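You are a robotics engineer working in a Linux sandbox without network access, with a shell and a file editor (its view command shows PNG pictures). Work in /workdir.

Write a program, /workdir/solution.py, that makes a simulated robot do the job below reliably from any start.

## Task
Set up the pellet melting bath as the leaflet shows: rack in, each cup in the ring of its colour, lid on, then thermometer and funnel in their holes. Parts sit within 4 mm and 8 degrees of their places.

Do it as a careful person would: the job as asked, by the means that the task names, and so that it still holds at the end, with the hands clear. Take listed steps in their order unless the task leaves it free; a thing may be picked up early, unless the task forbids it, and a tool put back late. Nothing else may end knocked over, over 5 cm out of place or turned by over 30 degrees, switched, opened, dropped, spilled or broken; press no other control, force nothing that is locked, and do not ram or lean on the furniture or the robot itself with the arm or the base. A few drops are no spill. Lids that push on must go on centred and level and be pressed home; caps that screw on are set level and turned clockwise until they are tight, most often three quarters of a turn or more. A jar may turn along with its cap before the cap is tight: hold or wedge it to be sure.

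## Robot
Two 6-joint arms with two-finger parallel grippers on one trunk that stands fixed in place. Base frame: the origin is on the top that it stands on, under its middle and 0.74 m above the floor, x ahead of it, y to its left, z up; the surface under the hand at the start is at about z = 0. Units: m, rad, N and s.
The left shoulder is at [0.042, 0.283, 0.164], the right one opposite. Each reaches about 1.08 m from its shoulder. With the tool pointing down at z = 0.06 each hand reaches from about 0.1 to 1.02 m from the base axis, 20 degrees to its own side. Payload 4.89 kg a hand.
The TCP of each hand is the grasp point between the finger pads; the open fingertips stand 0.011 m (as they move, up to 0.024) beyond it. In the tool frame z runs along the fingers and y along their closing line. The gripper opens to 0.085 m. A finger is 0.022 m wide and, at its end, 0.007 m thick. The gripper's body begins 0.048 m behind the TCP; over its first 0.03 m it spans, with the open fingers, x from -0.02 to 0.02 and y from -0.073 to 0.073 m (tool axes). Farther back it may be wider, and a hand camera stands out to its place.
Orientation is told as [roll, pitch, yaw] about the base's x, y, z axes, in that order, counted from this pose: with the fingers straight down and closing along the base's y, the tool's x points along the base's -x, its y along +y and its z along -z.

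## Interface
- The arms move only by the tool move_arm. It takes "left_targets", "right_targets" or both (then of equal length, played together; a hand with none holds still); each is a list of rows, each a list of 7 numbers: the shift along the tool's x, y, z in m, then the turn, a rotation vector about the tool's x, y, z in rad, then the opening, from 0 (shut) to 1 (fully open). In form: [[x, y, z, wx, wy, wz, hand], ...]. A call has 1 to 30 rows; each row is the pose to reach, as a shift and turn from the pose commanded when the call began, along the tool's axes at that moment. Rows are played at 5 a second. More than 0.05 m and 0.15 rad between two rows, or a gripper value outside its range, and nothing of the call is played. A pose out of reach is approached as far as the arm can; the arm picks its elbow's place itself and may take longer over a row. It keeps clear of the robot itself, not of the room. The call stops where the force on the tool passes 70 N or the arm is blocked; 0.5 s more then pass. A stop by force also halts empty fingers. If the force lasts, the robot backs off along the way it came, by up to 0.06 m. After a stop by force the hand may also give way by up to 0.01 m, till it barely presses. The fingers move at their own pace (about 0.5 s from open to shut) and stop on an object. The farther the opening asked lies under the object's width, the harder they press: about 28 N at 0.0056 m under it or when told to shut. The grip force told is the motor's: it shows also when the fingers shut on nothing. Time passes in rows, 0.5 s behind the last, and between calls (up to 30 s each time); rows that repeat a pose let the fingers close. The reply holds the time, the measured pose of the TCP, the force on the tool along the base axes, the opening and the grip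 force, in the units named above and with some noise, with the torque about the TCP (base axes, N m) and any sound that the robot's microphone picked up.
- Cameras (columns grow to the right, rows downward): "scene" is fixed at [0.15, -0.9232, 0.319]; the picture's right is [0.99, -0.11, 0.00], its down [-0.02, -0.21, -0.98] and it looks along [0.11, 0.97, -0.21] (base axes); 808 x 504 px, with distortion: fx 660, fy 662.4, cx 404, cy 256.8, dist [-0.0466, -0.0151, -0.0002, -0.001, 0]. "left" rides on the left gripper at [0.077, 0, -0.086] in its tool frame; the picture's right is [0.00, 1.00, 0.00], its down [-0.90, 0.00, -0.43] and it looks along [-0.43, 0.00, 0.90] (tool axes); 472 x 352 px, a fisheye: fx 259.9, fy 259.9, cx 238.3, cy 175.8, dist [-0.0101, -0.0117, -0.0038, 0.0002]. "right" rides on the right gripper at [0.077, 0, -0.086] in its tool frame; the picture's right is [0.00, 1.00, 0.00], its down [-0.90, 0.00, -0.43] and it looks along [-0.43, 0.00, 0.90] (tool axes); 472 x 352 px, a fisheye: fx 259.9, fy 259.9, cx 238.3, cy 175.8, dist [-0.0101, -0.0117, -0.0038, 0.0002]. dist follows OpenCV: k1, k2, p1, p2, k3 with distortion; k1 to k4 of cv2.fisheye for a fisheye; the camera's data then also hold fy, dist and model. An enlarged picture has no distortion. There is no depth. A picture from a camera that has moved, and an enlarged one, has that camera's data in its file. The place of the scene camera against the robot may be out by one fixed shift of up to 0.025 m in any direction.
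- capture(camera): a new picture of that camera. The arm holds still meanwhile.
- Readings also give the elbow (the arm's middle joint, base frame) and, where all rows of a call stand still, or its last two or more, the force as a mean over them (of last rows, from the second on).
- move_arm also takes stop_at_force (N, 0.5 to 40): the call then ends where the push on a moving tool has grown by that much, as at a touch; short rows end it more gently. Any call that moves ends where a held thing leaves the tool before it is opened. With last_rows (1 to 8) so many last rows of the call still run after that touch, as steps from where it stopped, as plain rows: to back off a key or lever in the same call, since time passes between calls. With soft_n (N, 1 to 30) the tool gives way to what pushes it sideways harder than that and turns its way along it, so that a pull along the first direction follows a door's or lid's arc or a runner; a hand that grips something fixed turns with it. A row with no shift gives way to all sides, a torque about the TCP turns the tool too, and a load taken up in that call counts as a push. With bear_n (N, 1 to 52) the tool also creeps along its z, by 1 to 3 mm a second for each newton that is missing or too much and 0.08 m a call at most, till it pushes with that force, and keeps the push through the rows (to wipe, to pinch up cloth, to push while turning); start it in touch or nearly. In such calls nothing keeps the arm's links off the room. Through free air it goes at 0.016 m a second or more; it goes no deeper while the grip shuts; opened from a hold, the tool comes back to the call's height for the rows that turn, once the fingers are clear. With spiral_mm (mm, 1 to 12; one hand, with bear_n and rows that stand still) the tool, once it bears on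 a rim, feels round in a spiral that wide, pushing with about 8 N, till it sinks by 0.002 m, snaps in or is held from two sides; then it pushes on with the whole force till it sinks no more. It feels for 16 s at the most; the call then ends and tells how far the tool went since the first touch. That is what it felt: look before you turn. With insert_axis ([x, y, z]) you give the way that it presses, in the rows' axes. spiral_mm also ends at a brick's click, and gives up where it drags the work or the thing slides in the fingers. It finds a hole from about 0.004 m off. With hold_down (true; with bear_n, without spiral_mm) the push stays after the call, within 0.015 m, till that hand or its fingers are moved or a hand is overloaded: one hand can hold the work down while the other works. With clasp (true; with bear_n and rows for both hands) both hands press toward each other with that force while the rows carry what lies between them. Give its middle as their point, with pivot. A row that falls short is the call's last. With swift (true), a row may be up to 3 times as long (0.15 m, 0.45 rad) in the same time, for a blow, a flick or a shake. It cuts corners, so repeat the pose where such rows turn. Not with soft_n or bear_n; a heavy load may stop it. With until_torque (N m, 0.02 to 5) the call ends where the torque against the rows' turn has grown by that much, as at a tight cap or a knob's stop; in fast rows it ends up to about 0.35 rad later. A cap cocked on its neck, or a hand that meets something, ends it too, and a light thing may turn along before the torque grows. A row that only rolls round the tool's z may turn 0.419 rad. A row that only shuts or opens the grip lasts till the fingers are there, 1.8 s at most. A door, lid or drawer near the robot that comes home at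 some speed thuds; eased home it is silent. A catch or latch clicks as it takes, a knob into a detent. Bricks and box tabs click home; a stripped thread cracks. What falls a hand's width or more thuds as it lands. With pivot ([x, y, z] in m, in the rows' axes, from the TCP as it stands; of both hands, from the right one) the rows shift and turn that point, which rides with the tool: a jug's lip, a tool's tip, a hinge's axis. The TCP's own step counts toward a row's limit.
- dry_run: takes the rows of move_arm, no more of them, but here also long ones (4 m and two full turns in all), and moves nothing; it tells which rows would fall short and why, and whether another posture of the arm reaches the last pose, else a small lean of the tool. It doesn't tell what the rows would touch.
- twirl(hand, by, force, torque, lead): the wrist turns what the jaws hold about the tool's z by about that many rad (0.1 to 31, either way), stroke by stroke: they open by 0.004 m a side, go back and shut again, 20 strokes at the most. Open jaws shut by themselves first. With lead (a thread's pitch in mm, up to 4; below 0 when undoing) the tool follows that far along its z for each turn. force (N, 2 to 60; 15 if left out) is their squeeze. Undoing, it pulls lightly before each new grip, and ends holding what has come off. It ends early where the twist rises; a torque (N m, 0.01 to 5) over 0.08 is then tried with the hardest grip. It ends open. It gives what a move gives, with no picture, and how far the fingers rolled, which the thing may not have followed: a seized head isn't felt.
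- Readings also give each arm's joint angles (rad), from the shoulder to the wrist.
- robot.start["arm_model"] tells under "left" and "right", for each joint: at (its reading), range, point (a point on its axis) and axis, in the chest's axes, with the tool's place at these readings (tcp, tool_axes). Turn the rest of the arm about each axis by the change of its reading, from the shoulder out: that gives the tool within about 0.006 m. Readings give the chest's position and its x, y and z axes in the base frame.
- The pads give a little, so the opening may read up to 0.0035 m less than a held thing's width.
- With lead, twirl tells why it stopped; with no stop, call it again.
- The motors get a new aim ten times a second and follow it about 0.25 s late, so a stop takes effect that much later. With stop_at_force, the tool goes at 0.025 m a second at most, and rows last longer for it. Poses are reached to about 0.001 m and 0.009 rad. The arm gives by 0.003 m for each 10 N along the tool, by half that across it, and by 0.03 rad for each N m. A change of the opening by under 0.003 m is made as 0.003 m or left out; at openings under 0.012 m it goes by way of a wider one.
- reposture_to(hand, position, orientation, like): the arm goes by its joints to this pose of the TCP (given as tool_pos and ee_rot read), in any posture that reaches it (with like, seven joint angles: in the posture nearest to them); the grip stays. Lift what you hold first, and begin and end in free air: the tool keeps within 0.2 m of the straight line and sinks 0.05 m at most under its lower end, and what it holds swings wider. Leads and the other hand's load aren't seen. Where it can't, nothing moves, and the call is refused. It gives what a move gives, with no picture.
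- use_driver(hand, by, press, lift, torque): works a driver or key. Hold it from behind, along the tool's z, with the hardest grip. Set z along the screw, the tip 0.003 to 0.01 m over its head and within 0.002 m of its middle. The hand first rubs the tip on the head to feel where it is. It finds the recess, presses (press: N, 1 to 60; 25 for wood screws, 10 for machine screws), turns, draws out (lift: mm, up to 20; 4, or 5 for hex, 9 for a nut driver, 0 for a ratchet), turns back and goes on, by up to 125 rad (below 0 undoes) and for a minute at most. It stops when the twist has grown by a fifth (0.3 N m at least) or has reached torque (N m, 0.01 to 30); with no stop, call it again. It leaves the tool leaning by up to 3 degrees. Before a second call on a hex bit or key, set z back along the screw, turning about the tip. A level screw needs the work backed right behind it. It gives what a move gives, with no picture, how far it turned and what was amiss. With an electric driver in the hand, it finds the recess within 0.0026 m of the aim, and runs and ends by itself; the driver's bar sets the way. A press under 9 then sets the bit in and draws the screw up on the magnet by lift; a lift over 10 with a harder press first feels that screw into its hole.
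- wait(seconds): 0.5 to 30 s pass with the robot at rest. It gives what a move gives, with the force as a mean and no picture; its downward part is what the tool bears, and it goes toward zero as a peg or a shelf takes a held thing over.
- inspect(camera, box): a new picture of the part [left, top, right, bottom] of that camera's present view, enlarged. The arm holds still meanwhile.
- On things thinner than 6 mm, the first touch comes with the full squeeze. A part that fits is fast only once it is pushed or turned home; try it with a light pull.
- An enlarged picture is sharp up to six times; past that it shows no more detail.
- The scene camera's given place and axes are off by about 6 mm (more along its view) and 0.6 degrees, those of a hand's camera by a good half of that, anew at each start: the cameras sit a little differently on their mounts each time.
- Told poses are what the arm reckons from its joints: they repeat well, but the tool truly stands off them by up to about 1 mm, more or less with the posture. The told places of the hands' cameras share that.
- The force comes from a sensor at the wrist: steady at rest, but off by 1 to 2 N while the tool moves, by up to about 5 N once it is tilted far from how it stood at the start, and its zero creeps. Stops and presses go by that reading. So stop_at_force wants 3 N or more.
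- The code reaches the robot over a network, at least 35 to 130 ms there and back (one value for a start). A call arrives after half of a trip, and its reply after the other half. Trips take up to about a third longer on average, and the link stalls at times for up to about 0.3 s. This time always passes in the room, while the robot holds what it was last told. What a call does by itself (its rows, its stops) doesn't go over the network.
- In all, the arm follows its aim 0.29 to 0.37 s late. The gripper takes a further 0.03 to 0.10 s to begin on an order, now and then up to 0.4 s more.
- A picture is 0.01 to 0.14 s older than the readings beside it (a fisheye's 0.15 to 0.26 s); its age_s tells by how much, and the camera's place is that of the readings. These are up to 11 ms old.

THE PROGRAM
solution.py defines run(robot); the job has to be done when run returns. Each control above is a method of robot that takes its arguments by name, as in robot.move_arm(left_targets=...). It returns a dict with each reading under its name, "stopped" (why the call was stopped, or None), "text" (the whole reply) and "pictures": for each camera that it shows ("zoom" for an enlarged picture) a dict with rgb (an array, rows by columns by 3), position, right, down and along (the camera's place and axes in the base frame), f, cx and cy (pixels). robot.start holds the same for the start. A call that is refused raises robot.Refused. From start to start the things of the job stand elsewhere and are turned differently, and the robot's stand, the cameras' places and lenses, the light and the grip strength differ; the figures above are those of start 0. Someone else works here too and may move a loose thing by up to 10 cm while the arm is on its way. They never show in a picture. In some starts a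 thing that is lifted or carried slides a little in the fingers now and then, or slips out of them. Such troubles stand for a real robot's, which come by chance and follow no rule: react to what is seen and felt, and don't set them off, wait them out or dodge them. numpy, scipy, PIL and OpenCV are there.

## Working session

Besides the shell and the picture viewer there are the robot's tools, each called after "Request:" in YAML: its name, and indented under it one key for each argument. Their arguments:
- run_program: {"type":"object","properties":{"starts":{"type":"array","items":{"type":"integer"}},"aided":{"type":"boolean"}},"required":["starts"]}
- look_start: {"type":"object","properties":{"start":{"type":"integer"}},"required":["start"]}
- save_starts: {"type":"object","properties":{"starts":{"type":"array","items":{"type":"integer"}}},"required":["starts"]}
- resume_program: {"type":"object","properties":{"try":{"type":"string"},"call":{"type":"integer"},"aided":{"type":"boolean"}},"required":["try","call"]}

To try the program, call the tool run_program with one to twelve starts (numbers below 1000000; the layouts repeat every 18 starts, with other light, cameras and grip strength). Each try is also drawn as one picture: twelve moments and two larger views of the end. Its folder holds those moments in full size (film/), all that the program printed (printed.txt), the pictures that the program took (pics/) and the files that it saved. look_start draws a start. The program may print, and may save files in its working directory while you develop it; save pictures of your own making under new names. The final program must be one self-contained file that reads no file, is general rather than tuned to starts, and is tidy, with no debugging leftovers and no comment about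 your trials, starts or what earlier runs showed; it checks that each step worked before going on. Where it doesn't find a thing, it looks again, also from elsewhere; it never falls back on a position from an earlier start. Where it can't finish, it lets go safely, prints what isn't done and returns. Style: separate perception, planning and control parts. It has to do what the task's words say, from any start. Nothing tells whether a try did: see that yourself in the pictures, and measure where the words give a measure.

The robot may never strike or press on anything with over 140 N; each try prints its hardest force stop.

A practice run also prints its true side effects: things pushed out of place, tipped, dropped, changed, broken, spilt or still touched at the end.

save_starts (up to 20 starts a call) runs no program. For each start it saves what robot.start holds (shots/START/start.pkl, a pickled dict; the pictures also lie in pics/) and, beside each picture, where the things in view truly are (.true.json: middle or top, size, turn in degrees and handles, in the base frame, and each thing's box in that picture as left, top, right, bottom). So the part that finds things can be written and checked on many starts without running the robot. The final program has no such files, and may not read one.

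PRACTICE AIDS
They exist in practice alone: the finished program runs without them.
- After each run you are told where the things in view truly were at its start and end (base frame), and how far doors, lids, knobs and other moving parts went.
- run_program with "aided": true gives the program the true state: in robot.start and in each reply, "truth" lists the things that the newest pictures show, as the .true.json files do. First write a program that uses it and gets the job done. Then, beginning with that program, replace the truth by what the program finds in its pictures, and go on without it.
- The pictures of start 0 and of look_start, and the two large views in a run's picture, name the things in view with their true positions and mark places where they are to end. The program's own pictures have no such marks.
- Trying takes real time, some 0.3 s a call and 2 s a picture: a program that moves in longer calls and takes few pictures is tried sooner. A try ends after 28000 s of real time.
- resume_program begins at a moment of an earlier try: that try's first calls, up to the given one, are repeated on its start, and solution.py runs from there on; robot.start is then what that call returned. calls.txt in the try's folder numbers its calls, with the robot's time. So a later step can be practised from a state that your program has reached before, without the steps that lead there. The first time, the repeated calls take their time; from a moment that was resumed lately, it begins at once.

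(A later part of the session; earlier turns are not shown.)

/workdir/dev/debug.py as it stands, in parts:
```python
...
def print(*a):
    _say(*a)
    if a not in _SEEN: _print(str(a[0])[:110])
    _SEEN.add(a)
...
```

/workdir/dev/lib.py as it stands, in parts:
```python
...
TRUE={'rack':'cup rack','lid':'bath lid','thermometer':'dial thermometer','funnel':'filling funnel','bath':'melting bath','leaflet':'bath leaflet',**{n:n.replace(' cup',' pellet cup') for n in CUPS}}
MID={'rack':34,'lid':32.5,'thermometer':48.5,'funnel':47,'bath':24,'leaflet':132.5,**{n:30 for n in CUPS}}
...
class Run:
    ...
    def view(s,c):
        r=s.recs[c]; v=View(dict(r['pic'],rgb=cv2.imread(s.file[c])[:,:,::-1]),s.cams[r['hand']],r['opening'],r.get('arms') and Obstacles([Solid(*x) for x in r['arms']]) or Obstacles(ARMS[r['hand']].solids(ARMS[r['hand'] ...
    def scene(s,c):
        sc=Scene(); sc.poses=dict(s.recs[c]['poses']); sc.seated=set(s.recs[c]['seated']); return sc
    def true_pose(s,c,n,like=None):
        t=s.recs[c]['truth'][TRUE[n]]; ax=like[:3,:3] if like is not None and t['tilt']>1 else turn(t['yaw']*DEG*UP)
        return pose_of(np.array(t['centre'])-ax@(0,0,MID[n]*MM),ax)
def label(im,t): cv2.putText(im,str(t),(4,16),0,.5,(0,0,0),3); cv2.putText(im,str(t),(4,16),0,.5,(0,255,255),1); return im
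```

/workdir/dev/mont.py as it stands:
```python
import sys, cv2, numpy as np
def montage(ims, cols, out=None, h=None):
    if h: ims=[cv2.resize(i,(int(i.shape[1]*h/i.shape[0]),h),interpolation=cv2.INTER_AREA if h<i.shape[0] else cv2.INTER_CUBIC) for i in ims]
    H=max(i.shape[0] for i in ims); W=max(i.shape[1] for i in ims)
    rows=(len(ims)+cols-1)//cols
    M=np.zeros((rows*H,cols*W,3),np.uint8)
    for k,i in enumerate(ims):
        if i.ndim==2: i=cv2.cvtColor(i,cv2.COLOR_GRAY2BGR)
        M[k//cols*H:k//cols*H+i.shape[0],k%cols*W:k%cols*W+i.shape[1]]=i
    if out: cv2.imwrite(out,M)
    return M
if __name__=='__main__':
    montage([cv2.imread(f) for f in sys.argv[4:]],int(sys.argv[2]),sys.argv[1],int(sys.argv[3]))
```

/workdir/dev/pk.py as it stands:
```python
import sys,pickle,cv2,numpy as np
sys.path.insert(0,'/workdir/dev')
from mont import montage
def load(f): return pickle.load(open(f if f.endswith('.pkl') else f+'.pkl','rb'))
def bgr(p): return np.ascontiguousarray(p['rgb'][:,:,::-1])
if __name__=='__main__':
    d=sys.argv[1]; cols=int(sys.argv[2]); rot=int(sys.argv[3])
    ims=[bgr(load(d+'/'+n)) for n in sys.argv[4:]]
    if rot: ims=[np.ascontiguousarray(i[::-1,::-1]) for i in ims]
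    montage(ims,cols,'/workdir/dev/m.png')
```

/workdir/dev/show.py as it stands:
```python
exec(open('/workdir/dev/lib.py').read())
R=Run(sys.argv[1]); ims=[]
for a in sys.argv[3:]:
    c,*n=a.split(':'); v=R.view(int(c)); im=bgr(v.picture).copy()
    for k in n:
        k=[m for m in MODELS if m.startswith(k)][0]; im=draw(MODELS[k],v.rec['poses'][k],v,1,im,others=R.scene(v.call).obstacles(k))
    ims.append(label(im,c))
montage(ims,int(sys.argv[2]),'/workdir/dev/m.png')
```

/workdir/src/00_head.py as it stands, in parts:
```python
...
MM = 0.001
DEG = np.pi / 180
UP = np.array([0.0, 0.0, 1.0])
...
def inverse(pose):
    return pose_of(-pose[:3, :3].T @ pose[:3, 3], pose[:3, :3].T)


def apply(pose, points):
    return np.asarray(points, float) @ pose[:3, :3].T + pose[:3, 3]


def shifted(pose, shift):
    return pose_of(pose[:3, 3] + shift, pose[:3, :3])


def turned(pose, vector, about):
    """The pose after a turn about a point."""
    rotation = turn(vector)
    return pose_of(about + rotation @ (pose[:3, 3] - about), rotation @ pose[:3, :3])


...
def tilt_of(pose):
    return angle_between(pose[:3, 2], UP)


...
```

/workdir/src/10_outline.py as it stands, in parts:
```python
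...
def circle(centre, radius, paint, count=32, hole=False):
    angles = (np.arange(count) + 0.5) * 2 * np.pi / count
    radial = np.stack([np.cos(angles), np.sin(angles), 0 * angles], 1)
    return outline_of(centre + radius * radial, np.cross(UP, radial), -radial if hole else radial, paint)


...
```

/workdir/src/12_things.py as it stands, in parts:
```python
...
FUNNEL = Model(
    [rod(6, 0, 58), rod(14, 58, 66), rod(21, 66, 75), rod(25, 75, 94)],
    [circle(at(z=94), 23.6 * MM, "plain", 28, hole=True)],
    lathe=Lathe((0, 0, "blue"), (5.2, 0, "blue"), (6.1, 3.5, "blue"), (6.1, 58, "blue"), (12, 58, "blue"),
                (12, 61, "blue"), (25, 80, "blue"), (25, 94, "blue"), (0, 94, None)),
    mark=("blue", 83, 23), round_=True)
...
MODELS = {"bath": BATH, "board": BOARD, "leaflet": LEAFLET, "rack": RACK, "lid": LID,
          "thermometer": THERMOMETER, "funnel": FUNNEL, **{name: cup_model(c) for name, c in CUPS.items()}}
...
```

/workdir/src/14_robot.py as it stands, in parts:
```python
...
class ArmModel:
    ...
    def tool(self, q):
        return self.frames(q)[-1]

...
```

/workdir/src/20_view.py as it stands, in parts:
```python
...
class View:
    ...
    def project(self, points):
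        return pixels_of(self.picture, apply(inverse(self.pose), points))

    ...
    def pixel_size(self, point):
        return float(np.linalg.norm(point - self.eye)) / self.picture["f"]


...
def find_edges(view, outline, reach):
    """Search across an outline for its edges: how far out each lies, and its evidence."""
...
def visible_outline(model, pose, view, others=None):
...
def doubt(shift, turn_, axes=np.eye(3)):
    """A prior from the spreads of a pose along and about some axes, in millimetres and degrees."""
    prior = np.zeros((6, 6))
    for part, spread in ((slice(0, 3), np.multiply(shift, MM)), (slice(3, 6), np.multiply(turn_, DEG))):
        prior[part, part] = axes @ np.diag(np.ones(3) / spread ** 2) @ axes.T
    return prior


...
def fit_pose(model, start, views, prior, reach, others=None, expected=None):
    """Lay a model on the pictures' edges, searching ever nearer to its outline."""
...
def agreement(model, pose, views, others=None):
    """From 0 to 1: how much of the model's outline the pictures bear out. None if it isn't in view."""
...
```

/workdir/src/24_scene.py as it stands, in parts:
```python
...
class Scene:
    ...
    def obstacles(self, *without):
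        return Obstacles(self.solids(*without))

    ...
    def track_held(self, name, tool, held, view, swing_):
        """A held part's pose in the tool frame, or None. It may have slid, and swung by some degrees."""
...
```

```bash
cd /workdir && sed -n '14,400p' runs/022_start116/log.txt | grep -v "judge" | cut -c1-190 | sed -n '1,32p;66,200p'
```

```text
[59|20|140]  search black cup [0.81] err=[-0.  -0.5  0. ] tilt 0.2/0
[59|20|141]  found black cup [180.  -78.5   9. ] err=[-0.  -0.5 -0. ] tilt 0.0/0
[59|21|143]  search brown cup [0.77] err=[ 0.6 -0.5  1.2] tilt 0.3/0
[59|21|144]  found brown cup [162.5  52.6   9.3] err=[ 0.5 -0.4  0.3] tilt 0.0/0
[59|22|147]  search white cup [0.7] err=[-0.8  0.1  1.3] tilt 0.4/0
[59|22|148]  found white cup [ 154.1 -336.9    9.5] err=[-0.9  0.1  0.5] tilt 0.0/0
[59|24|155] PLAN rack right final w=14 lean=0 open=36 cost=0.36 (0.19,0.02)
[66|24|168]  track rack True 0.77 err=[-0.1 -0.4 -0.4] tilt 3.6/3 dyaw -0.0
[69|24|172]  track rack True 0.78 err=[ 0.1 -0.2 -0.3] tilt 3.6/3 dyaw -0.0
[74|25|182]  held rack 0.67 change [ 0.4 -0.3 -0. ] [ 0.  -0.1  0.1] err=[ 1.  -0.9 -0.1] tilt 4.1/4 dyaw -0.6
[77|25|189]  held rack 0.65 change [0.2 0.  3.7] [ 0.5 -0.1 -0.9] err=[-0.2 -0.7 -0.2] tilt 1.1/1 dyaw -0.4
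[77|25|189]  track bath True 0.94 err=[-0.6 -0.9 -0.1] tilt 0.2/0 dyaw -0.1
[79|25|193]  held rack 0.72 change [-0.3 -0.3  0.2] [-0.3 -0.1 -0.5] err=[-0.6 -0.9 -0. ] tilt 0.3/0 dyaw -0.4
[81|25|200]  lower: 10.2 mm left [0.0, -0.2, -1.7] True
[85|25|207]  held rack 0.68 change [-0.3  0.2 -0. ] [-0.7  0.2 -0.5] err=[-0.1 -1.2  0.3] tilt 0.4/0 dyaw -0.3
[85|26|207]  track bath True 0.96 err=[-0.1 -0.6 -0.2] tilt 0.2/0 dyaw -0.1
[87|26|212]  held rack 0.72 change [ 0.4 -0.3  0. ] [ 0.1  0.  -0. ] err=[-0.5 -1.1  0.3] tilt 0.3/0 dyaw -0.2
[89|26|219]  lower: 12.9 mm left [-0.2, -0.3, -1.4] True
[93|26|226]  held rack 0.70 change [0.1 0.1 0. ] [-0.2 -1.6 -0.1] err=[-0.3 -1.3  0. ] tilt 1.9/2 dyaw -0.5
[93|26|226]  track bath True 0.96 err=[-0.2 -0.6 -0.2] tilt 0.2/0 dyaw -0.2
[95|26|231]  held rack 0.72 change [ 0.3  0.2 -0.3] [-0.  -0.   0.1] err=[-0.4 -0.9  0.1] tilt 0.3/0 dyaw -0.1
[97|26|239]  lower: 0.5 mm left [0.2, -0.1, 0.3] True
[101|27|245]  track rack True 0.81 err=[ 0.3 -0.4 -0. ] tilt 0.1/0 dyaw -0.1
[102|28|249] PLAN yellow cup right final w=38 lean=0 open=60 cost=0.10 (0.00,0.01)
[107|28|254]  track yellow cup True 0.65 err=[ 0.2 -0.3  0.2] tilt 0.0/0
[109|29|257]    TRUTH MOVED yellow pellet cup [0.19, -0.147, 0.039] 0 -> [0.182, -0.176, 0.039] 0
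[110|29|258]  track yellow cup False 0.05 err=[ 8.2 28.7  0.2] tilt 0.0/0
[110|29|258] Setback: the yellow cup isn't where it should be
[129|31|284]  search yellow cup [0.73] err=[-1.6 -0.2 -2.2] tilt 0.9/0
[129|31|284]  found yellow cup [ 180.6 -176.2    8.7] err=[-1.4 -0.2 -0.3] tilt 0.0/0
[129|32|284] PLAN yellow cup right final w=38 lean=0 open=60 cost=0.09 (0.00,0.01)
[136|32|292]  track yellow cup True 0.66 err=[-0.  -0.5  0.1] tilt 0.0/0
[248|45|497]  held white cup 0.64 change [ 0.   0.  -0.1] [-0.2 -0.   0. ] err=[ 0.1 -0.1  0.5] tilt 0.2/0
[250|45|504]  lower: 0.9 mm left [-0.3, -0.5, 1.0] True
[254|45|510]  track white cup True 0.78 err=[ 0.5 -0.6 -0.1] tilt 0.1/0
[255|47|513] PLAN brown cup right final w=38 lean=0 open=60 cost=0.29 (0.23,0.01)
[262|47|522]  track brown cup True 0.61 err=[ 0.4 -0.5  0.5] tilt 0.0/0
[265|47|525]  track brown cup True 0.60 err=[ 0.4 -0.4  0.5] tilt 0.0/0
[270|47|536]  held brown cup 0.66 change [ 0.6 -0.7 -0.4] [0.1 0.1 0. ] err=[ 0.2 -0.5  0.3] tilt 0.1/0
[273|48|541]  held brown cup 0.65 change [-0.3 -0.1  0.2] [-0.2  0.1 -0. ] err=[-0.4 -0.3 -0.2] tilt 0.6/0
[274|48|542]  track rack True 0.71 err=[ 0.  -0.6 -0.3] tilt 0.1/0 dyaw -0.1
[276|48|546]  held brown cup 0.51 change [ 0.2  0.1 -0.3] [-0.   0.1 -0. ] err=[ 0.1 -0.6  0.3] tilt 0.2/0
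[278|48|554]  lower: 1.2 mm left [0.1, 0.0, 0.8] True
[282|48|559]  track brown cup True 0.67 err=[-0.1 -0.8  0.1] tilt 0.1/0
[283|50|562] PLAN lid right final w=22 lean=0 open=44 cost=0.14 (0.00,0.02)
[288|50|566]  track lid True 0.90 err=[-0.3 -0.5 -0.5] tilt 0.0/0 dyaw -0.2
[291|50|569]  track lid True 0.90 err=[-0.3 -0.9 -0.5] tilt 0.0/0 dyaw -0.2
[296|50|580]  held lid 0.91 change [ 0.1 -0.7 -0.4] [-0.1  0.   0. ] err=[-0.8 -0.4  0.7] tilt 0.4/0 dyaw 0.3
[299|51|585]  held lid 0.90 change [ 0.  -0.2  0.1] [0. 0. 0.] err=[-0.2 -1.5  0.6] tilt 0.2/0 dyaw -0.2
[299|51|585]  track bath True 0.94 err=[-0.4 -0.8 -0.3] tilt 0.2/0 dyaw -0.1
[301|51|589]  held lid 0.89 change [-0.3  0.2  0. ] [-0.1  0.   0. ] err=[-0.4 -0.9 -0.1] tilt 0.2/0 dyaw -0.2
[303|51|595]  lower: 0.1 mm left [0.1, 0.3, 0.6] True
[307|51|600]  track lid True 0.90 err=[-0.1 -1.2 -0.4] tilt 0.1/0 dyaw -0.3
[308|54|605] PLAN thermometer left stage [241.5 418.5   2.3] w=11 lean=-90 open=33 cost=6.00 (0.96,0.24)
[315|55|614]  track thermometer True 0.83 err=[0.5 0.5 0.7] tilt 75.3/75
[318|55|617]  track thermometer True 0.80 err=[0.4 0.4 0.3] tilt 75.4/75
[322|55|626]    extra {'the left upper arm leant on something, up to 5 N': ''}
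[323|56|628]  held thermometer 0.80 change [-0.3 -0.3  0.9] [-0.1  5.   0.7] err=[0.5 0.3 0.1] tilt 75.4/75
[326|56|633]  held thermometer 0.77 change [ 0.2 -0.1 -0.2] [ 0.2 -0.  -0.2] err=[0.4 0.2 0.3] tilt 79.8/80
[328|56|638]  held thermometer 0.64 change [-0.3  0.1  0.1] [ 0.1 -0.  -0.1] err=[ 0.5  0.5 -0.3] tilt 79.0/79
[330|56|643]  lower: -0.2 mm left [0.0, 0.3, 0.4] True
[334|56|648]  track thermometer True 0.67 err=[ 0.3 -0.6 -0.7] tilt 79.0/79
[335|60|653] PLAN thermometer left final w=38 lean=30 open=60 cost=1.92 (0.84,0.36)
[340|61|661]  track thermometer True 0.63 err=[-0.2 -0.6 -0.9] tilt 79.4/79
[343|61|665]  track thermometer True 0.51 err=[-0.3 -0.7 -1.1] tilt 79.4/79
[348|61|676]  held thermometer 0.58 change [ 0.2  0.2 -0.6] [-0.2  0.3  1.3] err=[ 0.   0.2 -0.3] tilt 79.7/79
[351|62|685]  held thermometer 0.63 change [ 2.4  0.2 -2.2] [ 0.9 -0.7 -0. ] err=[-3.7  3.6  1.6] tilt 1.5/4
[352|62|686]  track lid True 0.88 err=[ 0.3 -0.8 -0.7] tilt 0.1/0 dyaw -0.2
[354|62|690]  held thermometer 0.69 change [-2.4 -0.2  3.1] [-0.  -1.6  0. ] err=[-1.   0.2 -0.1] tilt 1.9/4
[356|63|694]  held thermometer 0.71 change [-0.2  0.1  0.2] [ 0.1 -1.  -0. ] err=[0.2 0.3 0.3] tilt 1.2/2
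[358|63|697]  held thermometer 0.70 change [ 0.5 -0.3 -0.4] [-0.1  0.   0. ] err=[-0.2  0.3  0.3] tilt 0.3/1
[361|63|710]  lower: 0.4 mm left [0.0, -0.8, 0.2] True
[365|63|715]  track thermometer True 0.70 err=[ 0.4 -0.8 -0.6] tilt 0.1/0
[369|63|719]  track thermometer True 0.92 err=[ 0.1 -0.3 -0.7] tilt 0.1/0
[369|63|720]  needle 58.0 true 58.0
[372|64|724]  track thermometer True 0.95 err=[-0.3 -0.2 -0.9] tilt 0.1/0
[375|64|727]  track thermometer True 0.89 err=[-0.2 -0.1 -0.8] tilt 0.1/0
[384|64|757]  track thermometer True 0.95 err=[ 0.4 -0.8 -0.9] tilt 0.1/0
[388|64|762]  track thermometer True 0.95 err=[ 0.6 -0.1 -1.1] tilt 0.1/0
[388|65|763]  needle -89.0 true -90.0
[388|65|763] PLAN funnel left final w=50 lean=0 open=72 cost=0.35 (0.00,0.24)
[393|66|768]  track funnel True 0.65 err=[ 0.7 -0.8 -1. ] tilt 0.0/0
[396|66|771]  track funnel True 0.68 err=[ 0.7 -0.7 -1. ] tilt 0.0/0
[401|66|781]  held funnel 0.43 change [ 0.3  0.  -0.4] [ 0.1  0.1 -0. ] err=[ 0.8 -0.2 -0.7] tilt 0.6/1
[404|67|788]  held funnel 0.53 change [  6.9   0.4 -10.3] [  0.1 -11.5   0.3] err=[ 0.9 -0.8  4. ] tilt 11.5/0
[405|67|789]  track lid True 0.82 err=[ 0.4 -0.6 -0.9] tilt 0.1/0 dyaw -0.1
[407|67|793]  held funnel 0.54 change [ 0.1 -0.4 -0.4] [-0.1  0.4 -0. ] err=[ 0.1 -1.3  4.1] tilt 0.4/11
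[409|67|798]  lower: 60.9 mm left [0.1, -0.3, 0.4] True
[413|68|805]  held funnel 0.51 change [ 0.4  0.1 -0.2] [-0.1  0.3 -0.2] err=[ 0.6 -1.2  3.5] tilt 0.1/11
[414|68|806]  track lid True 0.89 err=[ 0.1 -0.9 -0.9] tilt 0.1/0 dyaw -0.0
[416|68|810]  held funnel 0.52 change [-0.   0.1  0.1] [-0.6  0.4 -0. ] err=[ 0.9 -0.3  4.1] tilt 0.8/11
[418|68|814]  lower: 61.1 mm left [-0.2, 0.0, 0.3] True
[419|68|864]    extra {'the left tool went since the first touch': [-0.0007, 0.0008, -0.0007]}
[419|68|864]  press (10, 3) {'spiral_mm': 4} None
[420|68|867]  lower: 60.3 mm left [0.4, -0.6, 0.0] True
[424|69|873]  held funnel 0.56 change [ 3.2 -0.1 -3.7] [0.1 2.8 0.3] err=[-2.4  4.6  7.9] tilt 2.3/7
[425|69|874]  track lid True 0.93 err=[ 0.3 -0.2 -0.8] tilt 0.1/0 dyaw -0.3
[427|70|879]  held funnel 0.46 change [-0.2  0.7  0.4] [ 0.3 -0.2  0. ] err=[2.  5.3 7. ] tilt 0.5/5
[429|70|883]  held funnel 0.58 change [-0.2 -0.3 -0.4] [-0.3  0.1 -0. ] err=[-2.4  4.1  7.5] tilt 0.3/5
[431|70|888]  held funnel 0.48 change [-0.1  0.7  1. ] [ 0.7 -0.1  0. ] err=[2.1 4.2 6.7] tilt 0.5/5
[433|70|892]  held funnel 0.55 change [ 0.3 -0.9 -1. ] [-0.6  0.1 -0. ] err=[-2.2  4.4  7. ] tilt 0.4/5
[434|70|906]  lower: 17.2 mm left [0.2, 0.4, -0.9] True
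[438|71|915]  held funnel 0.53 change [ 0.5  0.1 -0. ] [-0.1  0.2 -0.1] err=[1.1 5.8 7.9] tilt 0.2/5
[439|71|916]  track lid True 0.94 err=[ 0.6 -0.  -0.9] tilt 0.1/0 dyaw -0.3
[441|72|919]  held funnel 0.45 change [-0.2 -0.1 -0.2] [ 0.1 -0.   0. ] err=[1.1 5.  7.6] tilt 0.4/6
[441|72|919] Setback: the funnel can't be put down as it is held
[445|75|933]  held funnel 0.44 change [ 0.  -0.2  0.4] [-0.  0. -0.] err=[-2.8  5.1  7.6] tilt 0.3/5
[446|75|937] Setback: the left arm didn't get through: it fell short
[450|79|953]  held funnel 0.43 change [ 3.1  0.1 -6.9] [ 0.5 -0.4  0. ] err=[-2.4  4.4  6.6] tilt 0.6/5
[451|79|958] Setback: the left arm didn't get through: it fell short
[455|82|974]  held funnel 0.42 change [ 2.4  0.  -4.1] [ 0.1 -0.5  0. ] err=[-2.6  4.   6.3] tilt 0.4/4
[456|82|978] Setback: the funnel has left the hand
[478|84|1001]  found funnel [188.3 149.5  20.1] err=[-0.7 -0.5 -0.9] tilt 0.0/0
[478|85|1002] PLAN funnel left final w=50 lean=0 open=72 cost=0.36 (0.00,0.25)
[483|85|1006]  track funnel True 0.72 err=[ 0.4 -1.2 -1.1] tilt 0.0/0
[486|85|1009]  track funnel True 0.72 err=[ 0.7 -1.  -0.9] tilt 0.0/0
[491|86|1020]  held funnel 0.45 change [-0.1 -0.2 -0.6] [ 0.   0.1 -0. ] err=[ 0.9 -0.1 -0.6] tilt 0.8/1
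[494|86|1026]  held funnel 0.49 change [ 0.2  0.  -0. ] [-0.  -0.2 -0. ] err=[ 0.3 -0.5 -0.4] tilt 0.2/0
[495|86|1027]  track lid True 0.85 err=[ 0.3 -0.2 -1.1] tilt 0.1/0 dyaw -0.2
[497|87|1030]  held funnel 0.49 change [-0.3 -0.3 -0.1] [0. 0. 0.] err=[ 0.7 -0.4 -0.8] tilt 0.5/0
[499|87|1041]  lower: -0.4 mm left [0.0, -0.1, 0.8] True
[503|87|1046]  track funnel True 0.74 err=[ 0.5 -0.2 -0.8] tilt 0.1/0
[506|87|1050] The bath is set up.
[506|87|1050] END 784.4
```

```bash
cd /workdir && export OMP_NUM_THREADS=1 OPENBLAS_NUM_THREADS=1 && python dev/show.py 022_start116 3 401:fun 404:fun 407:fun 424:fun 427:fun 491:fun; grep -E "^(8[0-9]|31[5-9]|32[0-5]|40[0-9]|43[4-9]|44[0-9]|45[0-9]) " runs/022_start116/moves.txt | cut -c1-260
```

```text
80 right rows=6 g=6.0 {} -> [0.2952, -0.0552, 0.1349] [0.005, 0.0, -0.033] w=0.014 gf=27.3 F=[0.4, 0.0, -1.6] None 
81 right rows=22 g=6.0 {'stop_at_force': 6} -> [0.2958, -0.0554, 0.0958] [0.005, 0.0, -0.033] w=0.014 gf=27.4 F=[0.0, -0.2, -1.7] stopped in row 18 (right hand): the force on the tool changed by as much as was asked; the commanded pose now lies on the row's li
82 right rows=9 g=6.0 {} -> [0.2949, -0.0549, 0.1656] [0.005, 0.0, -0.033] w=0.014 gf=27.2 F=[-0.2, -0.1, -1.7] None 
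84 right rows=7 g=6.0 {} -> [0.3403, -0.0556, 0.1849] [-0.004, 0.0, -0.024] w=0.014 gf=27.3 F=[-0.2, -0.1, -2.1] None 
86 right rows=10 g=6.0 {} -> [0.2955, -0.0549, 0.1349] [-0.012, 0.003, -0.04] w=0.014 gf=27.3 F=[0.1, 0.1, -1.3] None 
88 right rows=6 g=6.0 {} -> [0.2954, -0.0543, 0.1342] [-0.012, 0.003, -0.04] w=0.014 gf=27.2 F=[0.1, -0.2, -1.5] None 
89 right rows=22 g=6.0 {'stop_at_force': 6} -> [0.2959, -0.0545, 0.0984] [-0.005, 0.002, -0.039] w=0.014 gf=27.3 F=[-0.2, -0.3, -1.4] stopped in row 18 (right hand): the force on the tool changed by as much as was asked; the commanded pose now lies on the row'
317 left rows=8 g=33.0 {} -> [0.2588, 0.2917, 0.0758] [-0.358, 0.755, 0.359] w=0.0328 gf=0.1 F=[-0.2, 1.2, -0.7] None 
319 left rows=6 g=33.0 {} -> [0.2558, 0.2888, 0.0721] [-0.347, 0.754, 0.368] w=0.0328 gf=0.0 F=[-0.6, 1.2, -0.6] None 
320 left rows=6 g=33.0 {'stop_at_force': 6} -> [0.2419, 0.2722, 0.0522] [-0.361, 0.749, 0.356] w=0.0328 gf=0.1 F=[-0.2, 1.0, -0.9] None 
321 left rows=2 g=3.0 {} -> [0.2419, 0.2722, 0.0522] [-0.363, 0.749, 0.356] w=0.0113 gf=27.1 F=[-0.1, 0.7, -0.7] None 
322 left rows=14 g=3.0 {} -> [0.2426, 0.2722, 0.1549] [-0.353, 0.747, 0.359] w=0.0113 gf=26.9 F=[0.7, 3.3, -5.2] None 
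325 left rows=11 g=3.0 {} -> [0.3052, 0.365, 0.1609] [-0.187, 0.244, 0.754] w=0.0113 gf=27.1 F=[-0.7, -0.1, -0.8] None 
400 left rows=13 g=42.0 {} -> [0.1885, 0.1494, 0.204] [-0.004, 0.002, -0.791] w=0.0491 gf=38.7 F=[0.2, -0.3, -1.0] None 
403 left rows=18 g=42.0 {} -> [0.2965, -0.1313, 0.2026] [0.007, -0.002, -1.045] w=0.0491 gf=36.9 F=[-0.3, -0.2, -0.4] None 
406 left rows=8 g=42.0 {} -> [0.3, -0.1375, 0.1865] [0.009, 0.196, -1.035] w=0.0491 gf=37.5 F=[0.2, -0.1, -0.4] None 
408 left rows=6 g=42.0 {} -> [0.2999, -0.1374, 0.1853] [0.005, 0.187, -1.037] w=0.0491 gf=37.8 F=[-0.2, -0.2, 0.1] None 
409 left rows=29 g=42.0 {'stop_at_force': 6} -> [0.2999, -0.1376, 0.1806] [0.005, 0.187, -1.037] w=0.0491 gf=37.5 F=[0.1, -0.3, 0.4] stopped in row 5 (left hand): the force on the tool changed by as much as was asked; the commanded pose now lies on the row's l
434 left rows=29 g=42.0 {'stop_at_force': 6} -> [0.2982, -0.1389, 0.1342] [0.005, 0.141, -1.039] w=0.0491 gf=37.7 F=[0.2, 0.4, -0.9] stopped in row 22 (left hand): the force on the tool changed by as much as was asked; the commanded pose now lies on the row's 
435 left rows=8 g=42.0 {} -> [0.2988, -0.1396, 0.1891] [0.004, 0.136, -1.039] w=0.0491 gf=37.8 F=[-0.2, -0.3, -1.0] None 
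437 left rows=12 g=42.0 {} -> [0.2928, -0.14, 0.1876] [-0.002, 0.129, -1.735] w=0.0491 gf=37.7 F=[-0.1, -0.1, -1.3] None 
440 left rows=6 g=42.0 {} -> [0.2929, -0.1429, 0.1821] [-0.005, 0.138, -1.744] w=0.0491 gf=37.4 F=[0.3, -0.2, -0.5] None 
442 left rows=3 g=42.0 {'stop_at_force': 20} -> [0.2931, -0.1431, 0.1921] [-0.003, 0.138, -1.744] w=0.0491 gf=37.2 F=[-0.2, -0.5, -0.7] None 
444 left rows=18 g=42.0 {} -> [0.1917, 0.1398, 0.1866] [-0.009, 0.127, -1.038] w=0.0491 gf=37.3 F=[0.0, -0.5, -0.4] None 
446 left rows=9 g=42.0 {} -> [0.1926, 0.1417, 0.1252] [-0.004, 0.129, -1.033] w=0.0488 gf=37.0 F=[-4.5, 13.5, 25.8] None 
447 left rows=14 g=42.0 {'stop_at_force': 20} -> [0.193, 0.1403, 0.183] [-0.005, 0.129, -1.031] w=0.0488 gf=36.9 F=[-0.2, 0.6, -0.8] None 
449 left rows=6 g=42.0 {} -> [0.193, 0.1393, 0.1873] [-0.005, 0.129, -1.04] w=0.0488 gf=36.5 F=[-0.2, -0.4, -1.2] None 
451 left rows=9 g=42.0 {} -> [0.1934, 0.1408, 0.116] [0.0, 0.136, -1.042] w=0.0488 gf=36.5 F=[-5.9, 14.4, 21.0] None 
452 left rows=14 g=42.0 {'stop_at_force': 20} -> [0.193, 0.1385, 0.1778] [0.004, 0.138, -1.04] w=0.0488 gf=35.8 F=[0.2, 0.3, -0.8] None 
454 left rows=6 g=42.0 {} -> [0.1945, 0.1373, 0.1805] [0.004, 0.138, -1.04] w=0.0488 gf=35.8 F=[-0.2, -0.1, -1.2] None 
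456 left rows=9 g=42.0 {} -> [0.1942, 0.1388, 0.1088] [0.002, 0.147, -1.035] w=0.055 gf=36.6 F=[-3.7, 11.3, 12.8] None 
457 left rows=2 g=67.0 {} -> [0.1939, 0.1388, 0.1084] [0.0, 0.147, -1.033] w=0.0675 gf=0.0 F=[-0.1, 0.6, -0.9] None 
458 left rows=5 g=67.0 {'stop_at_force': 20} -> [0.1962, 0.1342, 0.125] [0.0, 0.147, -1.033] w=0.0675 gf=0.1 F=[-0.7, 0.0, -1.0] None 
```

View /workdir/dev/m.png

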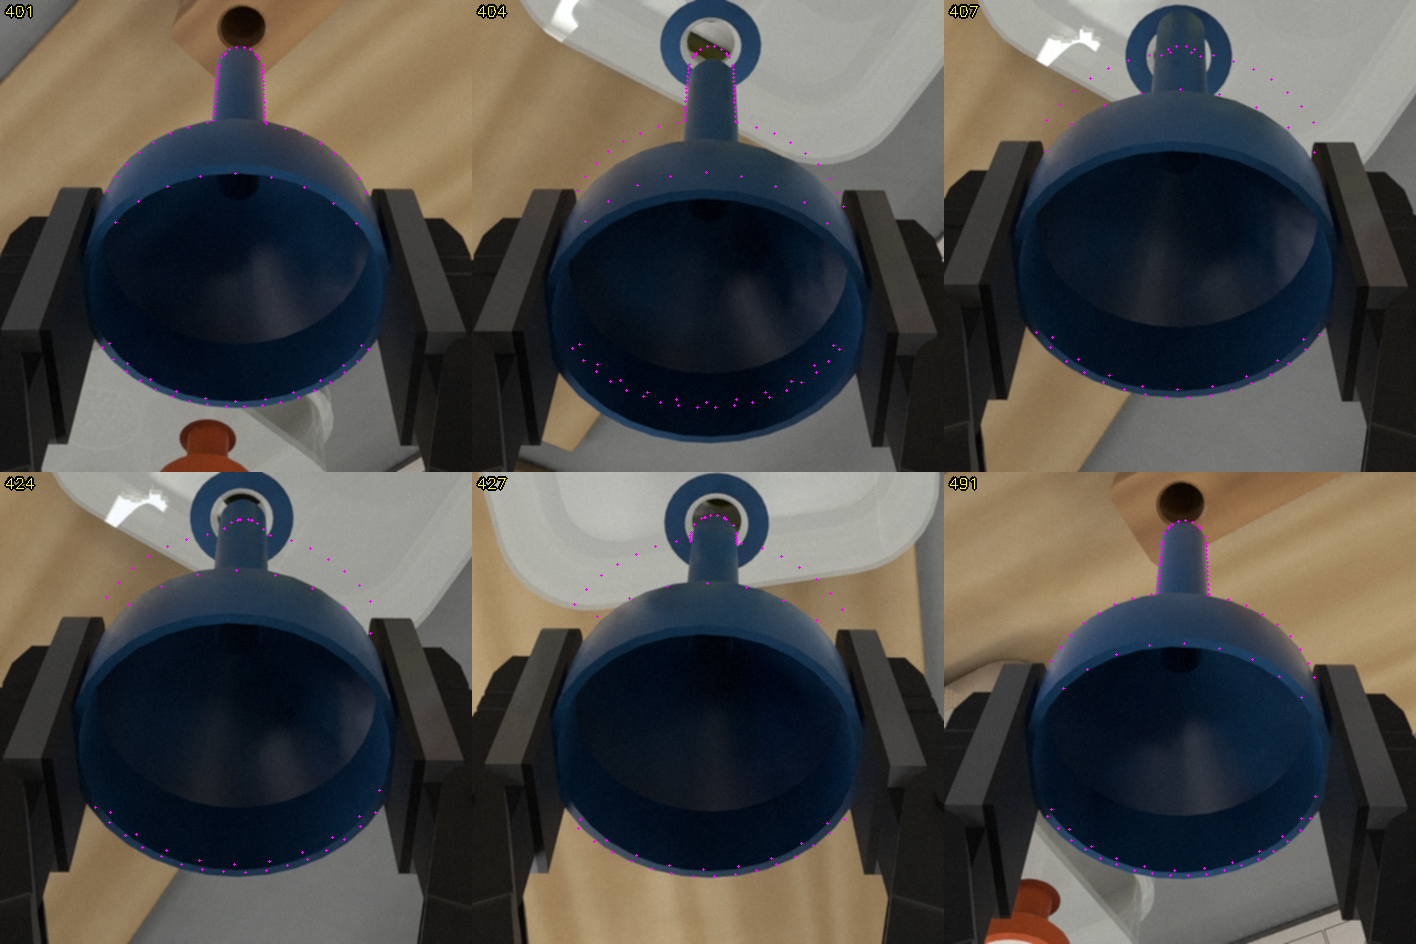

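```bash
cd /workdir && ls dev; export OMP_NUM_THREADS=1 OPENBLAS_NUM_THREADS=1 && cat > dev/t2.py <<'E'
exec(open('/workdir/dev/lib.py').read())
# real slides in all runs: truth of the held part in the tool frame, from view to view
for d in sorted(glob.glob('/workdir/runs/0*')):
    if not os.path.exists(d+'/views.p') or int(os.path.basename(d)[:3])<12: continue
    recs=pickle.load(open(d+'/views.p','rb'))['views']; last=None
    for r in recs:
        if r['held'] is None or TRUE[r['name']] not in r['truth'] or 'look_at_load' not in r['why']: 
            if r['held'] is None: last=None
            continue
        t=r['truth'][TRUE[r['name']]]; p=apply(inverse(r['tool']),t['centre'])/MM
        if last is not None and last[0]==r['name'] and 2.5<np.linalg.norm(p-last[1])<40: print(os.path.basename(d),r['call'],r['name'],(p-last[1]).round(1),'tilt',last[2],t['tilt'],'tool tilt %.0f'%(180-tilt_of(r['tool'])/DEG))
        last=(r['name'],p,t['tilt'])
E
python dev/t2.py
```

```text
b2.p
ba.py
base.py
bound.p
brief.sh
crop.py
debug.py
dry1.py
dry2.py
dry3.py
dry4.py
dry5.py
e1.py
held.py
held2.py
kin0.py
lib.py
m.png
m0.png
m1.png
m2.png
meas2.py
meas3.py
meas4.py
meas5.py
meas6.py
meas7.py
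meas8.py
measure.py
mont.py
nb.py
needle.py
park_test.py
pk.py
plan_mc.py
plan_real.py
plan_test.py
plan_why.py
score.py
show.py
sub.py
t1.py
t2.py
t3.py
tab.py
view_test.py
x_dry.py
x_dry2.py
x_hand.py
012_start22 141 brown cup [-0.2  0.2  3.5] tilt 0 0 tool tilt 0
012_start8 102 black cup [1.4 1.1 2.4] tilt 0 0 tool tilt 0
015_start14 300 brown cup [-1.8 -0.2  3.7] tilt 90 167 tool tilt 61
015_start14 351 brown cup [-0.2 -0.2  4.3] tilt 179 179 tool tilt 1
015_start15 256 lid [ 0.  -0.2  4.5] tilt 1 0 tool tilt 1
015_start15 312 thermometer [-2.6  1.   7.6] tilt 79 2 tool tilt 30
015_start16 96 rack [0.3 0.9 2.5] tilt 3 1 tool tilt 1
015_start16 263 lid [ 0.1 -0.7  4.5] tilt 1 0 tool tilt 0
015_start16 293 thermometer [-0.4  0.5  2.9] tilt 79 75 tool tilt 5
015_start2 392 funnel [-0.1 -0.5 -5.7] tilt 1 1 tool tilt 1
015_start8 238 rack [ 0.1 -0.1  6.7] tilt 4 0 tool tilt 0
015_start8 246 rack [-3.7  0.   0.1] tilt 0 11 tool tilt 0
015_start8 254 rack [ 3.1 -0.2  0.2] tilt 0 8 tool tilt 10
016_start0 78 rack [0.5 0.1 9.9] tilt 3 1 tool tilt 0
016_start0 107 yellow cup [-2.1  0.1  4.2] tilt 0 2 tool tilt 0
016_start0 280 thermometer [ 1.5 -0.3  3.6] tilt 4 10 tool tilt 49
016_start1 511 thermometer [-2.2  0.   1.8] tilt 4 8 tool tilt 49
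016_start1 521 thermometer [-2.5  0.3  1.7] tilt 8 12 tool tilt 49
016_start14 68 rack [-0.4  0.3  5.4] tilt 1 0 tool tilt 0
016_start16 315 thermometer [-1.9 -0.3  1.6] tilt 5 8 tool tilt 50
016_start16 453 funnel [-0.3 -0.7 -3.6] tilt 0 0 tool tilt 0
016_start2 75 rack [-0.6 -0.4  5. ] tilt 6 1 tool tilt 0
016_start2 111 yellow cup [-0.1 -0.4  2.9] tilt 1 0 tool tilt 0
016_start2 163 white cup [-0.9 -0.5  3.3] tilt 0 1 tool tilt 15
016_start8 357 thermometer [-1.3 -0.5  3. ] tilt 76 78 tool tilt 11
016_start8 386 thermometer [-1.7  1.1  4.7] tilt 79 4 tool tilt 45
016_start8 398 thermometer [-3.  -0.4  1.5] tilt 4 7 tool tilt 45
016_start8 430 funnel [-0.8  0.9 -2.8] tilt 1 1 tool tilt 0
017_start15 82 rack [-0.3  0.8  6.9] tilt 0 0 tool tilt 0
017_start15 84 rack [ 1.1 -0.7  6.1] tilt 0 1 tool tilt 0
017_start15 430 thermometer [-1.1 -0.6  3.9] tilt 80 4 tool tilt 45
017_start16 158 rack [ 0.1 -0.3  6. ] tilt 3 0 tool tilt 0
021_start101 332 funnel [-1.2  0.4 -2.8] tilt 1 0 tool tilt 0
021_start102 311 thermometer [ 0.6 -2.2  1.5] tilt 85 1 tool tilt 59
021_start105 243 brown cup [-0.5 -0.1  3.3] tilt 0 0 tool tilt 0
021_start107 74 rack [-0.5  0.4  7.3] tilt 4 1 tool tilt 0
021_start107 182 brown cup [ 0.5 -0.5  2.6] tilt 0 0 tool tilt 1
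021_start107 208 lid [-1.2  0.6  3.3] tilt 0 1 tool tilt 0
021_start110 75 rack [ 0.5 -0.1  4.1] tilt 7 0 tool tilt 1
022_start112 290 funnel [-0.1 -0.8 -5.2] tilt 0 0 tool tilt 0
022_start113 356 funnel [-0.4  0.4 -5.8] tilt 1 0 tool tilt 0
022_start115 76 rack [-0.2  0.3  3.7] tilt 0 1 tool tilt 1
022_start115 217 black cup [ 0.2 -0.5  5.6] tilt 0 0 tool tilt 0
022_start116 77 rack [ 0.9 -0.5  3.6] tilt 4 1 tool tilt 1
022_start116 351 thermometer [-1.8 -0.2  2.3] tilt 79 4 tool tilt 30
022_start116 404 funnel [ 0.1  0.4 -6.4] tilt 1 0 tool tilt 0
022_start116 450 funnel [ 3.8 -0.1 -7.9] tilt 5 5 tool tilt 7
022_start116 455 funnel [ 2.3  0.3 -4.5] tilt 5 4 tool tilt 8
022_start118 314 funnel [-0.3 -0.2 -3.5] tilt 0 1 tool tilt 1
022_start122 208 lid [0.2 0.1 4.2] tilt 0 0 tool tilt 0
```

```bash
cd /workdir && export OMP_NUM_THREADS=1 OPENBLAS_NUM_THREADS=1 && cat > dev/t3.py <<'E'
exec(open('/workdir/dev/lib.py').read())
ims=[]
for d in sorted(glob.glob('/workdir/runs/022*'))[:9]:
    R=Run(os.path.basename(d)); cs=[c for c,r in R.recs.items() if r['held'] is not None and r['name']=='funnel' and 'look_at_load' in r['why']]
    v=R.view(cs[1]); sc=R.scene(cs[1]); p=R.true_pose(cs[1],'funnel'); ot=sc.obstacles('funnel')
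    p=fit_pose(FUNNEL,p,[v],doubt(2,2),1.5*MM,ot)
    o=visible_outline(FUNNEL,p,v,ot); slack=.5*MM+v.pixel_size(p[:3,3]); off,ev=find_edges(v,o,1.5*slack); g=ev*np.exp(-.5*(off/slack)**2)
    im=(255*(bgr(v.picture)/255.)**.6).astype(np.uint8).copy()
    for (u,w),e in zip(v.project(o.points),g): cv2.circle(im,(int(round(u)),int(round(w))),2,(0,int(255*e),int(255*(1-e))),-1)
    ims.append(label(im,'%s %.2f'%(d[-3:],g.mean())))
montage(ims,3,'/workdir/dev/m.png')
E
python dev/t3.py
```

```text
(no output)
```

View /workdir/dev/m.png

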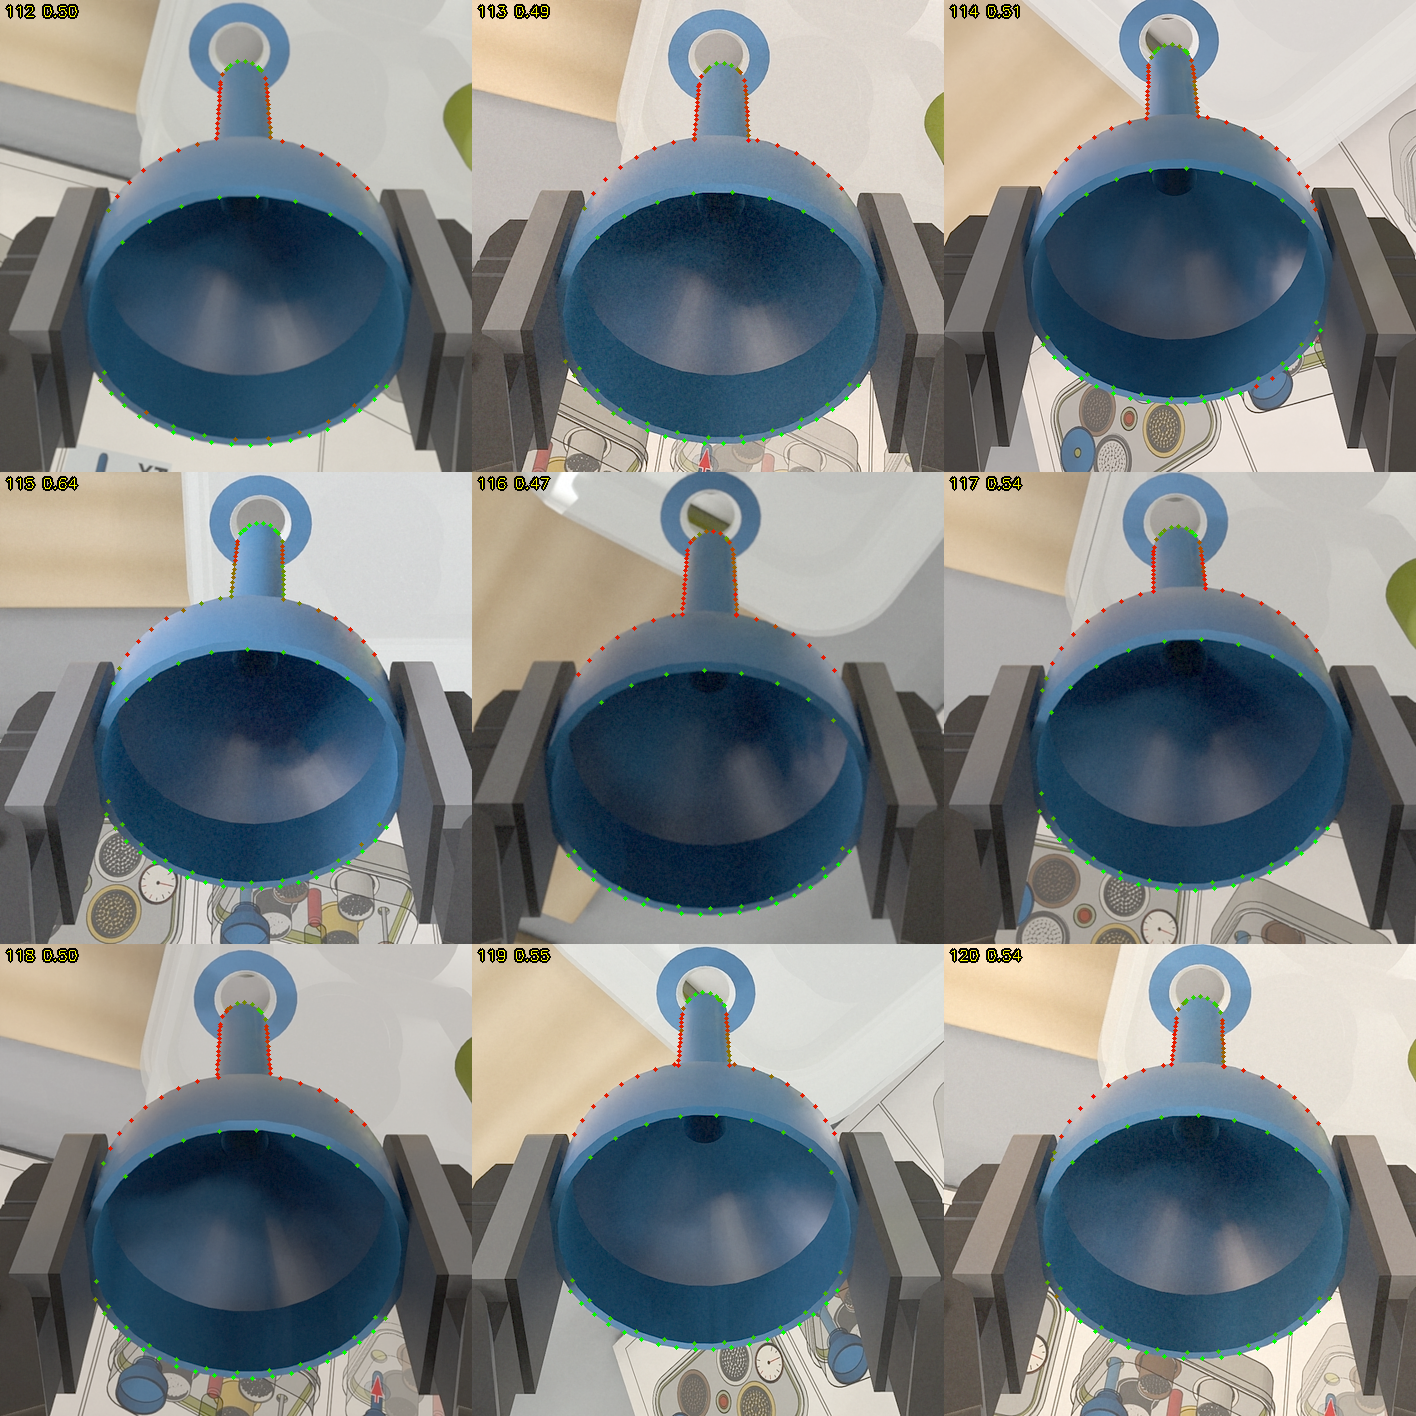

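```bash
cd /workdir && export OMP_NUM_THREADS=1 OPENBLAS_NUM_THREADS=1 && cat > dev/held3.py <<'E'
"""held3.py PART_OF_2 [patch.py] [names]: in-hand tracking after made-up slides"""
exec(open('/workdir/dev/lib.py').read())
if len(sys.argv)>2 and sys.argv[2]!='-': exec(open(sys.argv[2]).read())
only=sys.argv[3:] 
rng=np.random.default_rng(1); res={}
for i,d in enumerate(sorted(glob.glob('/workdir/runs/02[12]*'))):
    if i%2!=int(sys.argv[1]): continue
    R=Run(os.path.basename(d)); cs=sorted(R.recs); seen={}
    for c,nx in zip(cs,cs[1:]):
        r=R.recs[c]; n=r['name']
        if r['held'] is None or 'look_at_load' not in r['why'] or R.recs[nx]['held'] is None or TRUE[n] not in r['truth']: continue
        kind=n.split()[-1]
        if only and kind not in only: continue
        seen[n]=seen.get(n,0)+1
        if seen[n]>(3 if only else 2) or not only and seen[n]!=2: continue
        ref=R.recs[nx]['held']; t=r['truth'][TRUE[n]]; tool=r['tool']; p=tool@ref
        if np.linalg.norm(apply(p,(0,0,MID[n]*MM))-t['centre'])>2*MM or abs(tilt_of(p)/DEG-t['tilt'])>2: continue
        v=R.view(c); sc=R.scene(c); rng=np.random.default_rng(c+i)
        for slide in (0,-7,-4,4,9):
            pr=inverse(tool)@shifted(p,slide*MM*UP+rng.normal(0,1)*MM*tool[:3,0]); pr=turned(pr,(0,rng.normal(0,1 if slide else .3)*DEG,0),np.zeros(3))
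            t0=time.time(); h=sc.track_held(n,tool,pr,v,0.3); dt=time.time()-t0
            e=99 if h is None else np.linalg.norm((tool@h-p)[:2,3])/MM
            s=0 if h is None else agreement(MODELS[n],tool@h,[v],sc.obstacles(n))
            et=99 if h is None else np.linalg.norm(apply(tool@h,(0,0,MID[n]*MM))-t['centre'])/MM
            res.setdefault(kind,[]).append((slide,e,s,dt,et))
            if e>2.5: print(' ',d[-12:],c,n,slide,'foot %.1f score %.2f true %.1f'%(e,s,et))
for k,a in res.items():
    a=np.array(a); print(k,len(a),'bad',[int((a[a[:,0]==s,1]>2.5).sum()) for s in (0,-7,-4,4,9)],'foot med %.2f p90 %.2f'%(np.median(a[:,1]),np.percentile(a[:,1],90)),'score %.2f'%np.median(a[:,2]),'true med %.2f p90 %.2f'%(np.median(a[:,4]),np.percentile(a[:,4],90)),'t %.2f'%a[:,3].mean())
E
(python dev/held3.py 0 > dev/o0.txt & python dev/held3.py 1 > dev/o1.txt; wait); cat dev/o0.txt dev/o1.txt
```

```text
  021_start100 233 thermometer 9 foot 3.3 score 0.66 true 8.2
  021_start104 284 funnel -4 foot 2.9 score 0.45 true 1.3
  022_start114 151 white cup 9 foot 3.0 score 0.64 true 7.3
  022_start118 263 thermometer -7 foot 2.7 score 0.64 true 1.7
  022_start120 238 thermometer -7 foot 6.9 score 0.71 true 0.9
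rack 60 bad [0, 0, 0, 0, 0] foot med 0.11 p90 0.43 score 0.72 true med 1.18 p90 1.41 t 0.09
cup 240 bad [0, 0, 0, 0, 1] foot med 0.03 p90 0.14 score 0.66 true med 0.97 p90 2.03 t 0.10
lid 55 bad [0, 0, 0, 0, 0] foot med 0.20 p90 0.71 score 0.89 true med 0.84 p90 1.66 t 0.09
thermometer 60 bad [0, 2, 0, 0, 1] foot med 0.07 p90 0.29 score 0.69 true med 0.99 p90 1.74 t 0.15
funnel 50 bad [0, 0, 1, 0, 0] foot med 0.05 p90 0.15 score 0.51 true med 1.03 p90 1.72 t 0.26
  021_start101 332 funnel 9 foot 3.1 score 0.46 true 2.3
  021_start103 195 white cup 9 foot 2.5 score 0.63 true 6.1
  021_start103 330 funnel 9 foot 3.0 score 0.50 true 3.1
  021_start107 129 black cup -7 foot 4.5 score 0.49 true 3.4
  021_start107 236 thermometer -7 foot 7.8 score 0.55 true 5.2
  021_start109 157 white cup -7 foot 3.2 score 0.47 true 7.9
  021_start109 157 white cup 9 foot 3.3 score 0.62 true 8.0
  021_start111 227 thermometer -7 foot 2.7 score 0.51 true 8.3
  022_start121 166 white cup -7 foot 2.8 score 0.58 true 8.3
thermometer 50 bad [0, 2, 0, 0, 0] foot med 0.06 p90 0.77 score 0.69 true med 0.85 p90 1.81 t 0.17
rack 60 bad [0, 0, 0, 0, 0] foot med 0.17 p90 0.42 score 0.73 true med 0.88 p90 1.61 t 0.09
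cup 230 bad [0, 3, 0, 0, 2] foot med 0.02 p90 0.08 score 0.71 true med 0.83 p90 1.61 t 0.09
lid 60 bad [0, 0, 0, 0, 0] foot med 0.21 p90 0.90 score 0.88 true med 0.68 p90 1.43 t 0.07
funnel 60 bad [0, 0, 0, 0, 2] foot med 0.06 p90 0.17 score 0.53 true med 0.97 p90 1.30 t 0.25
```

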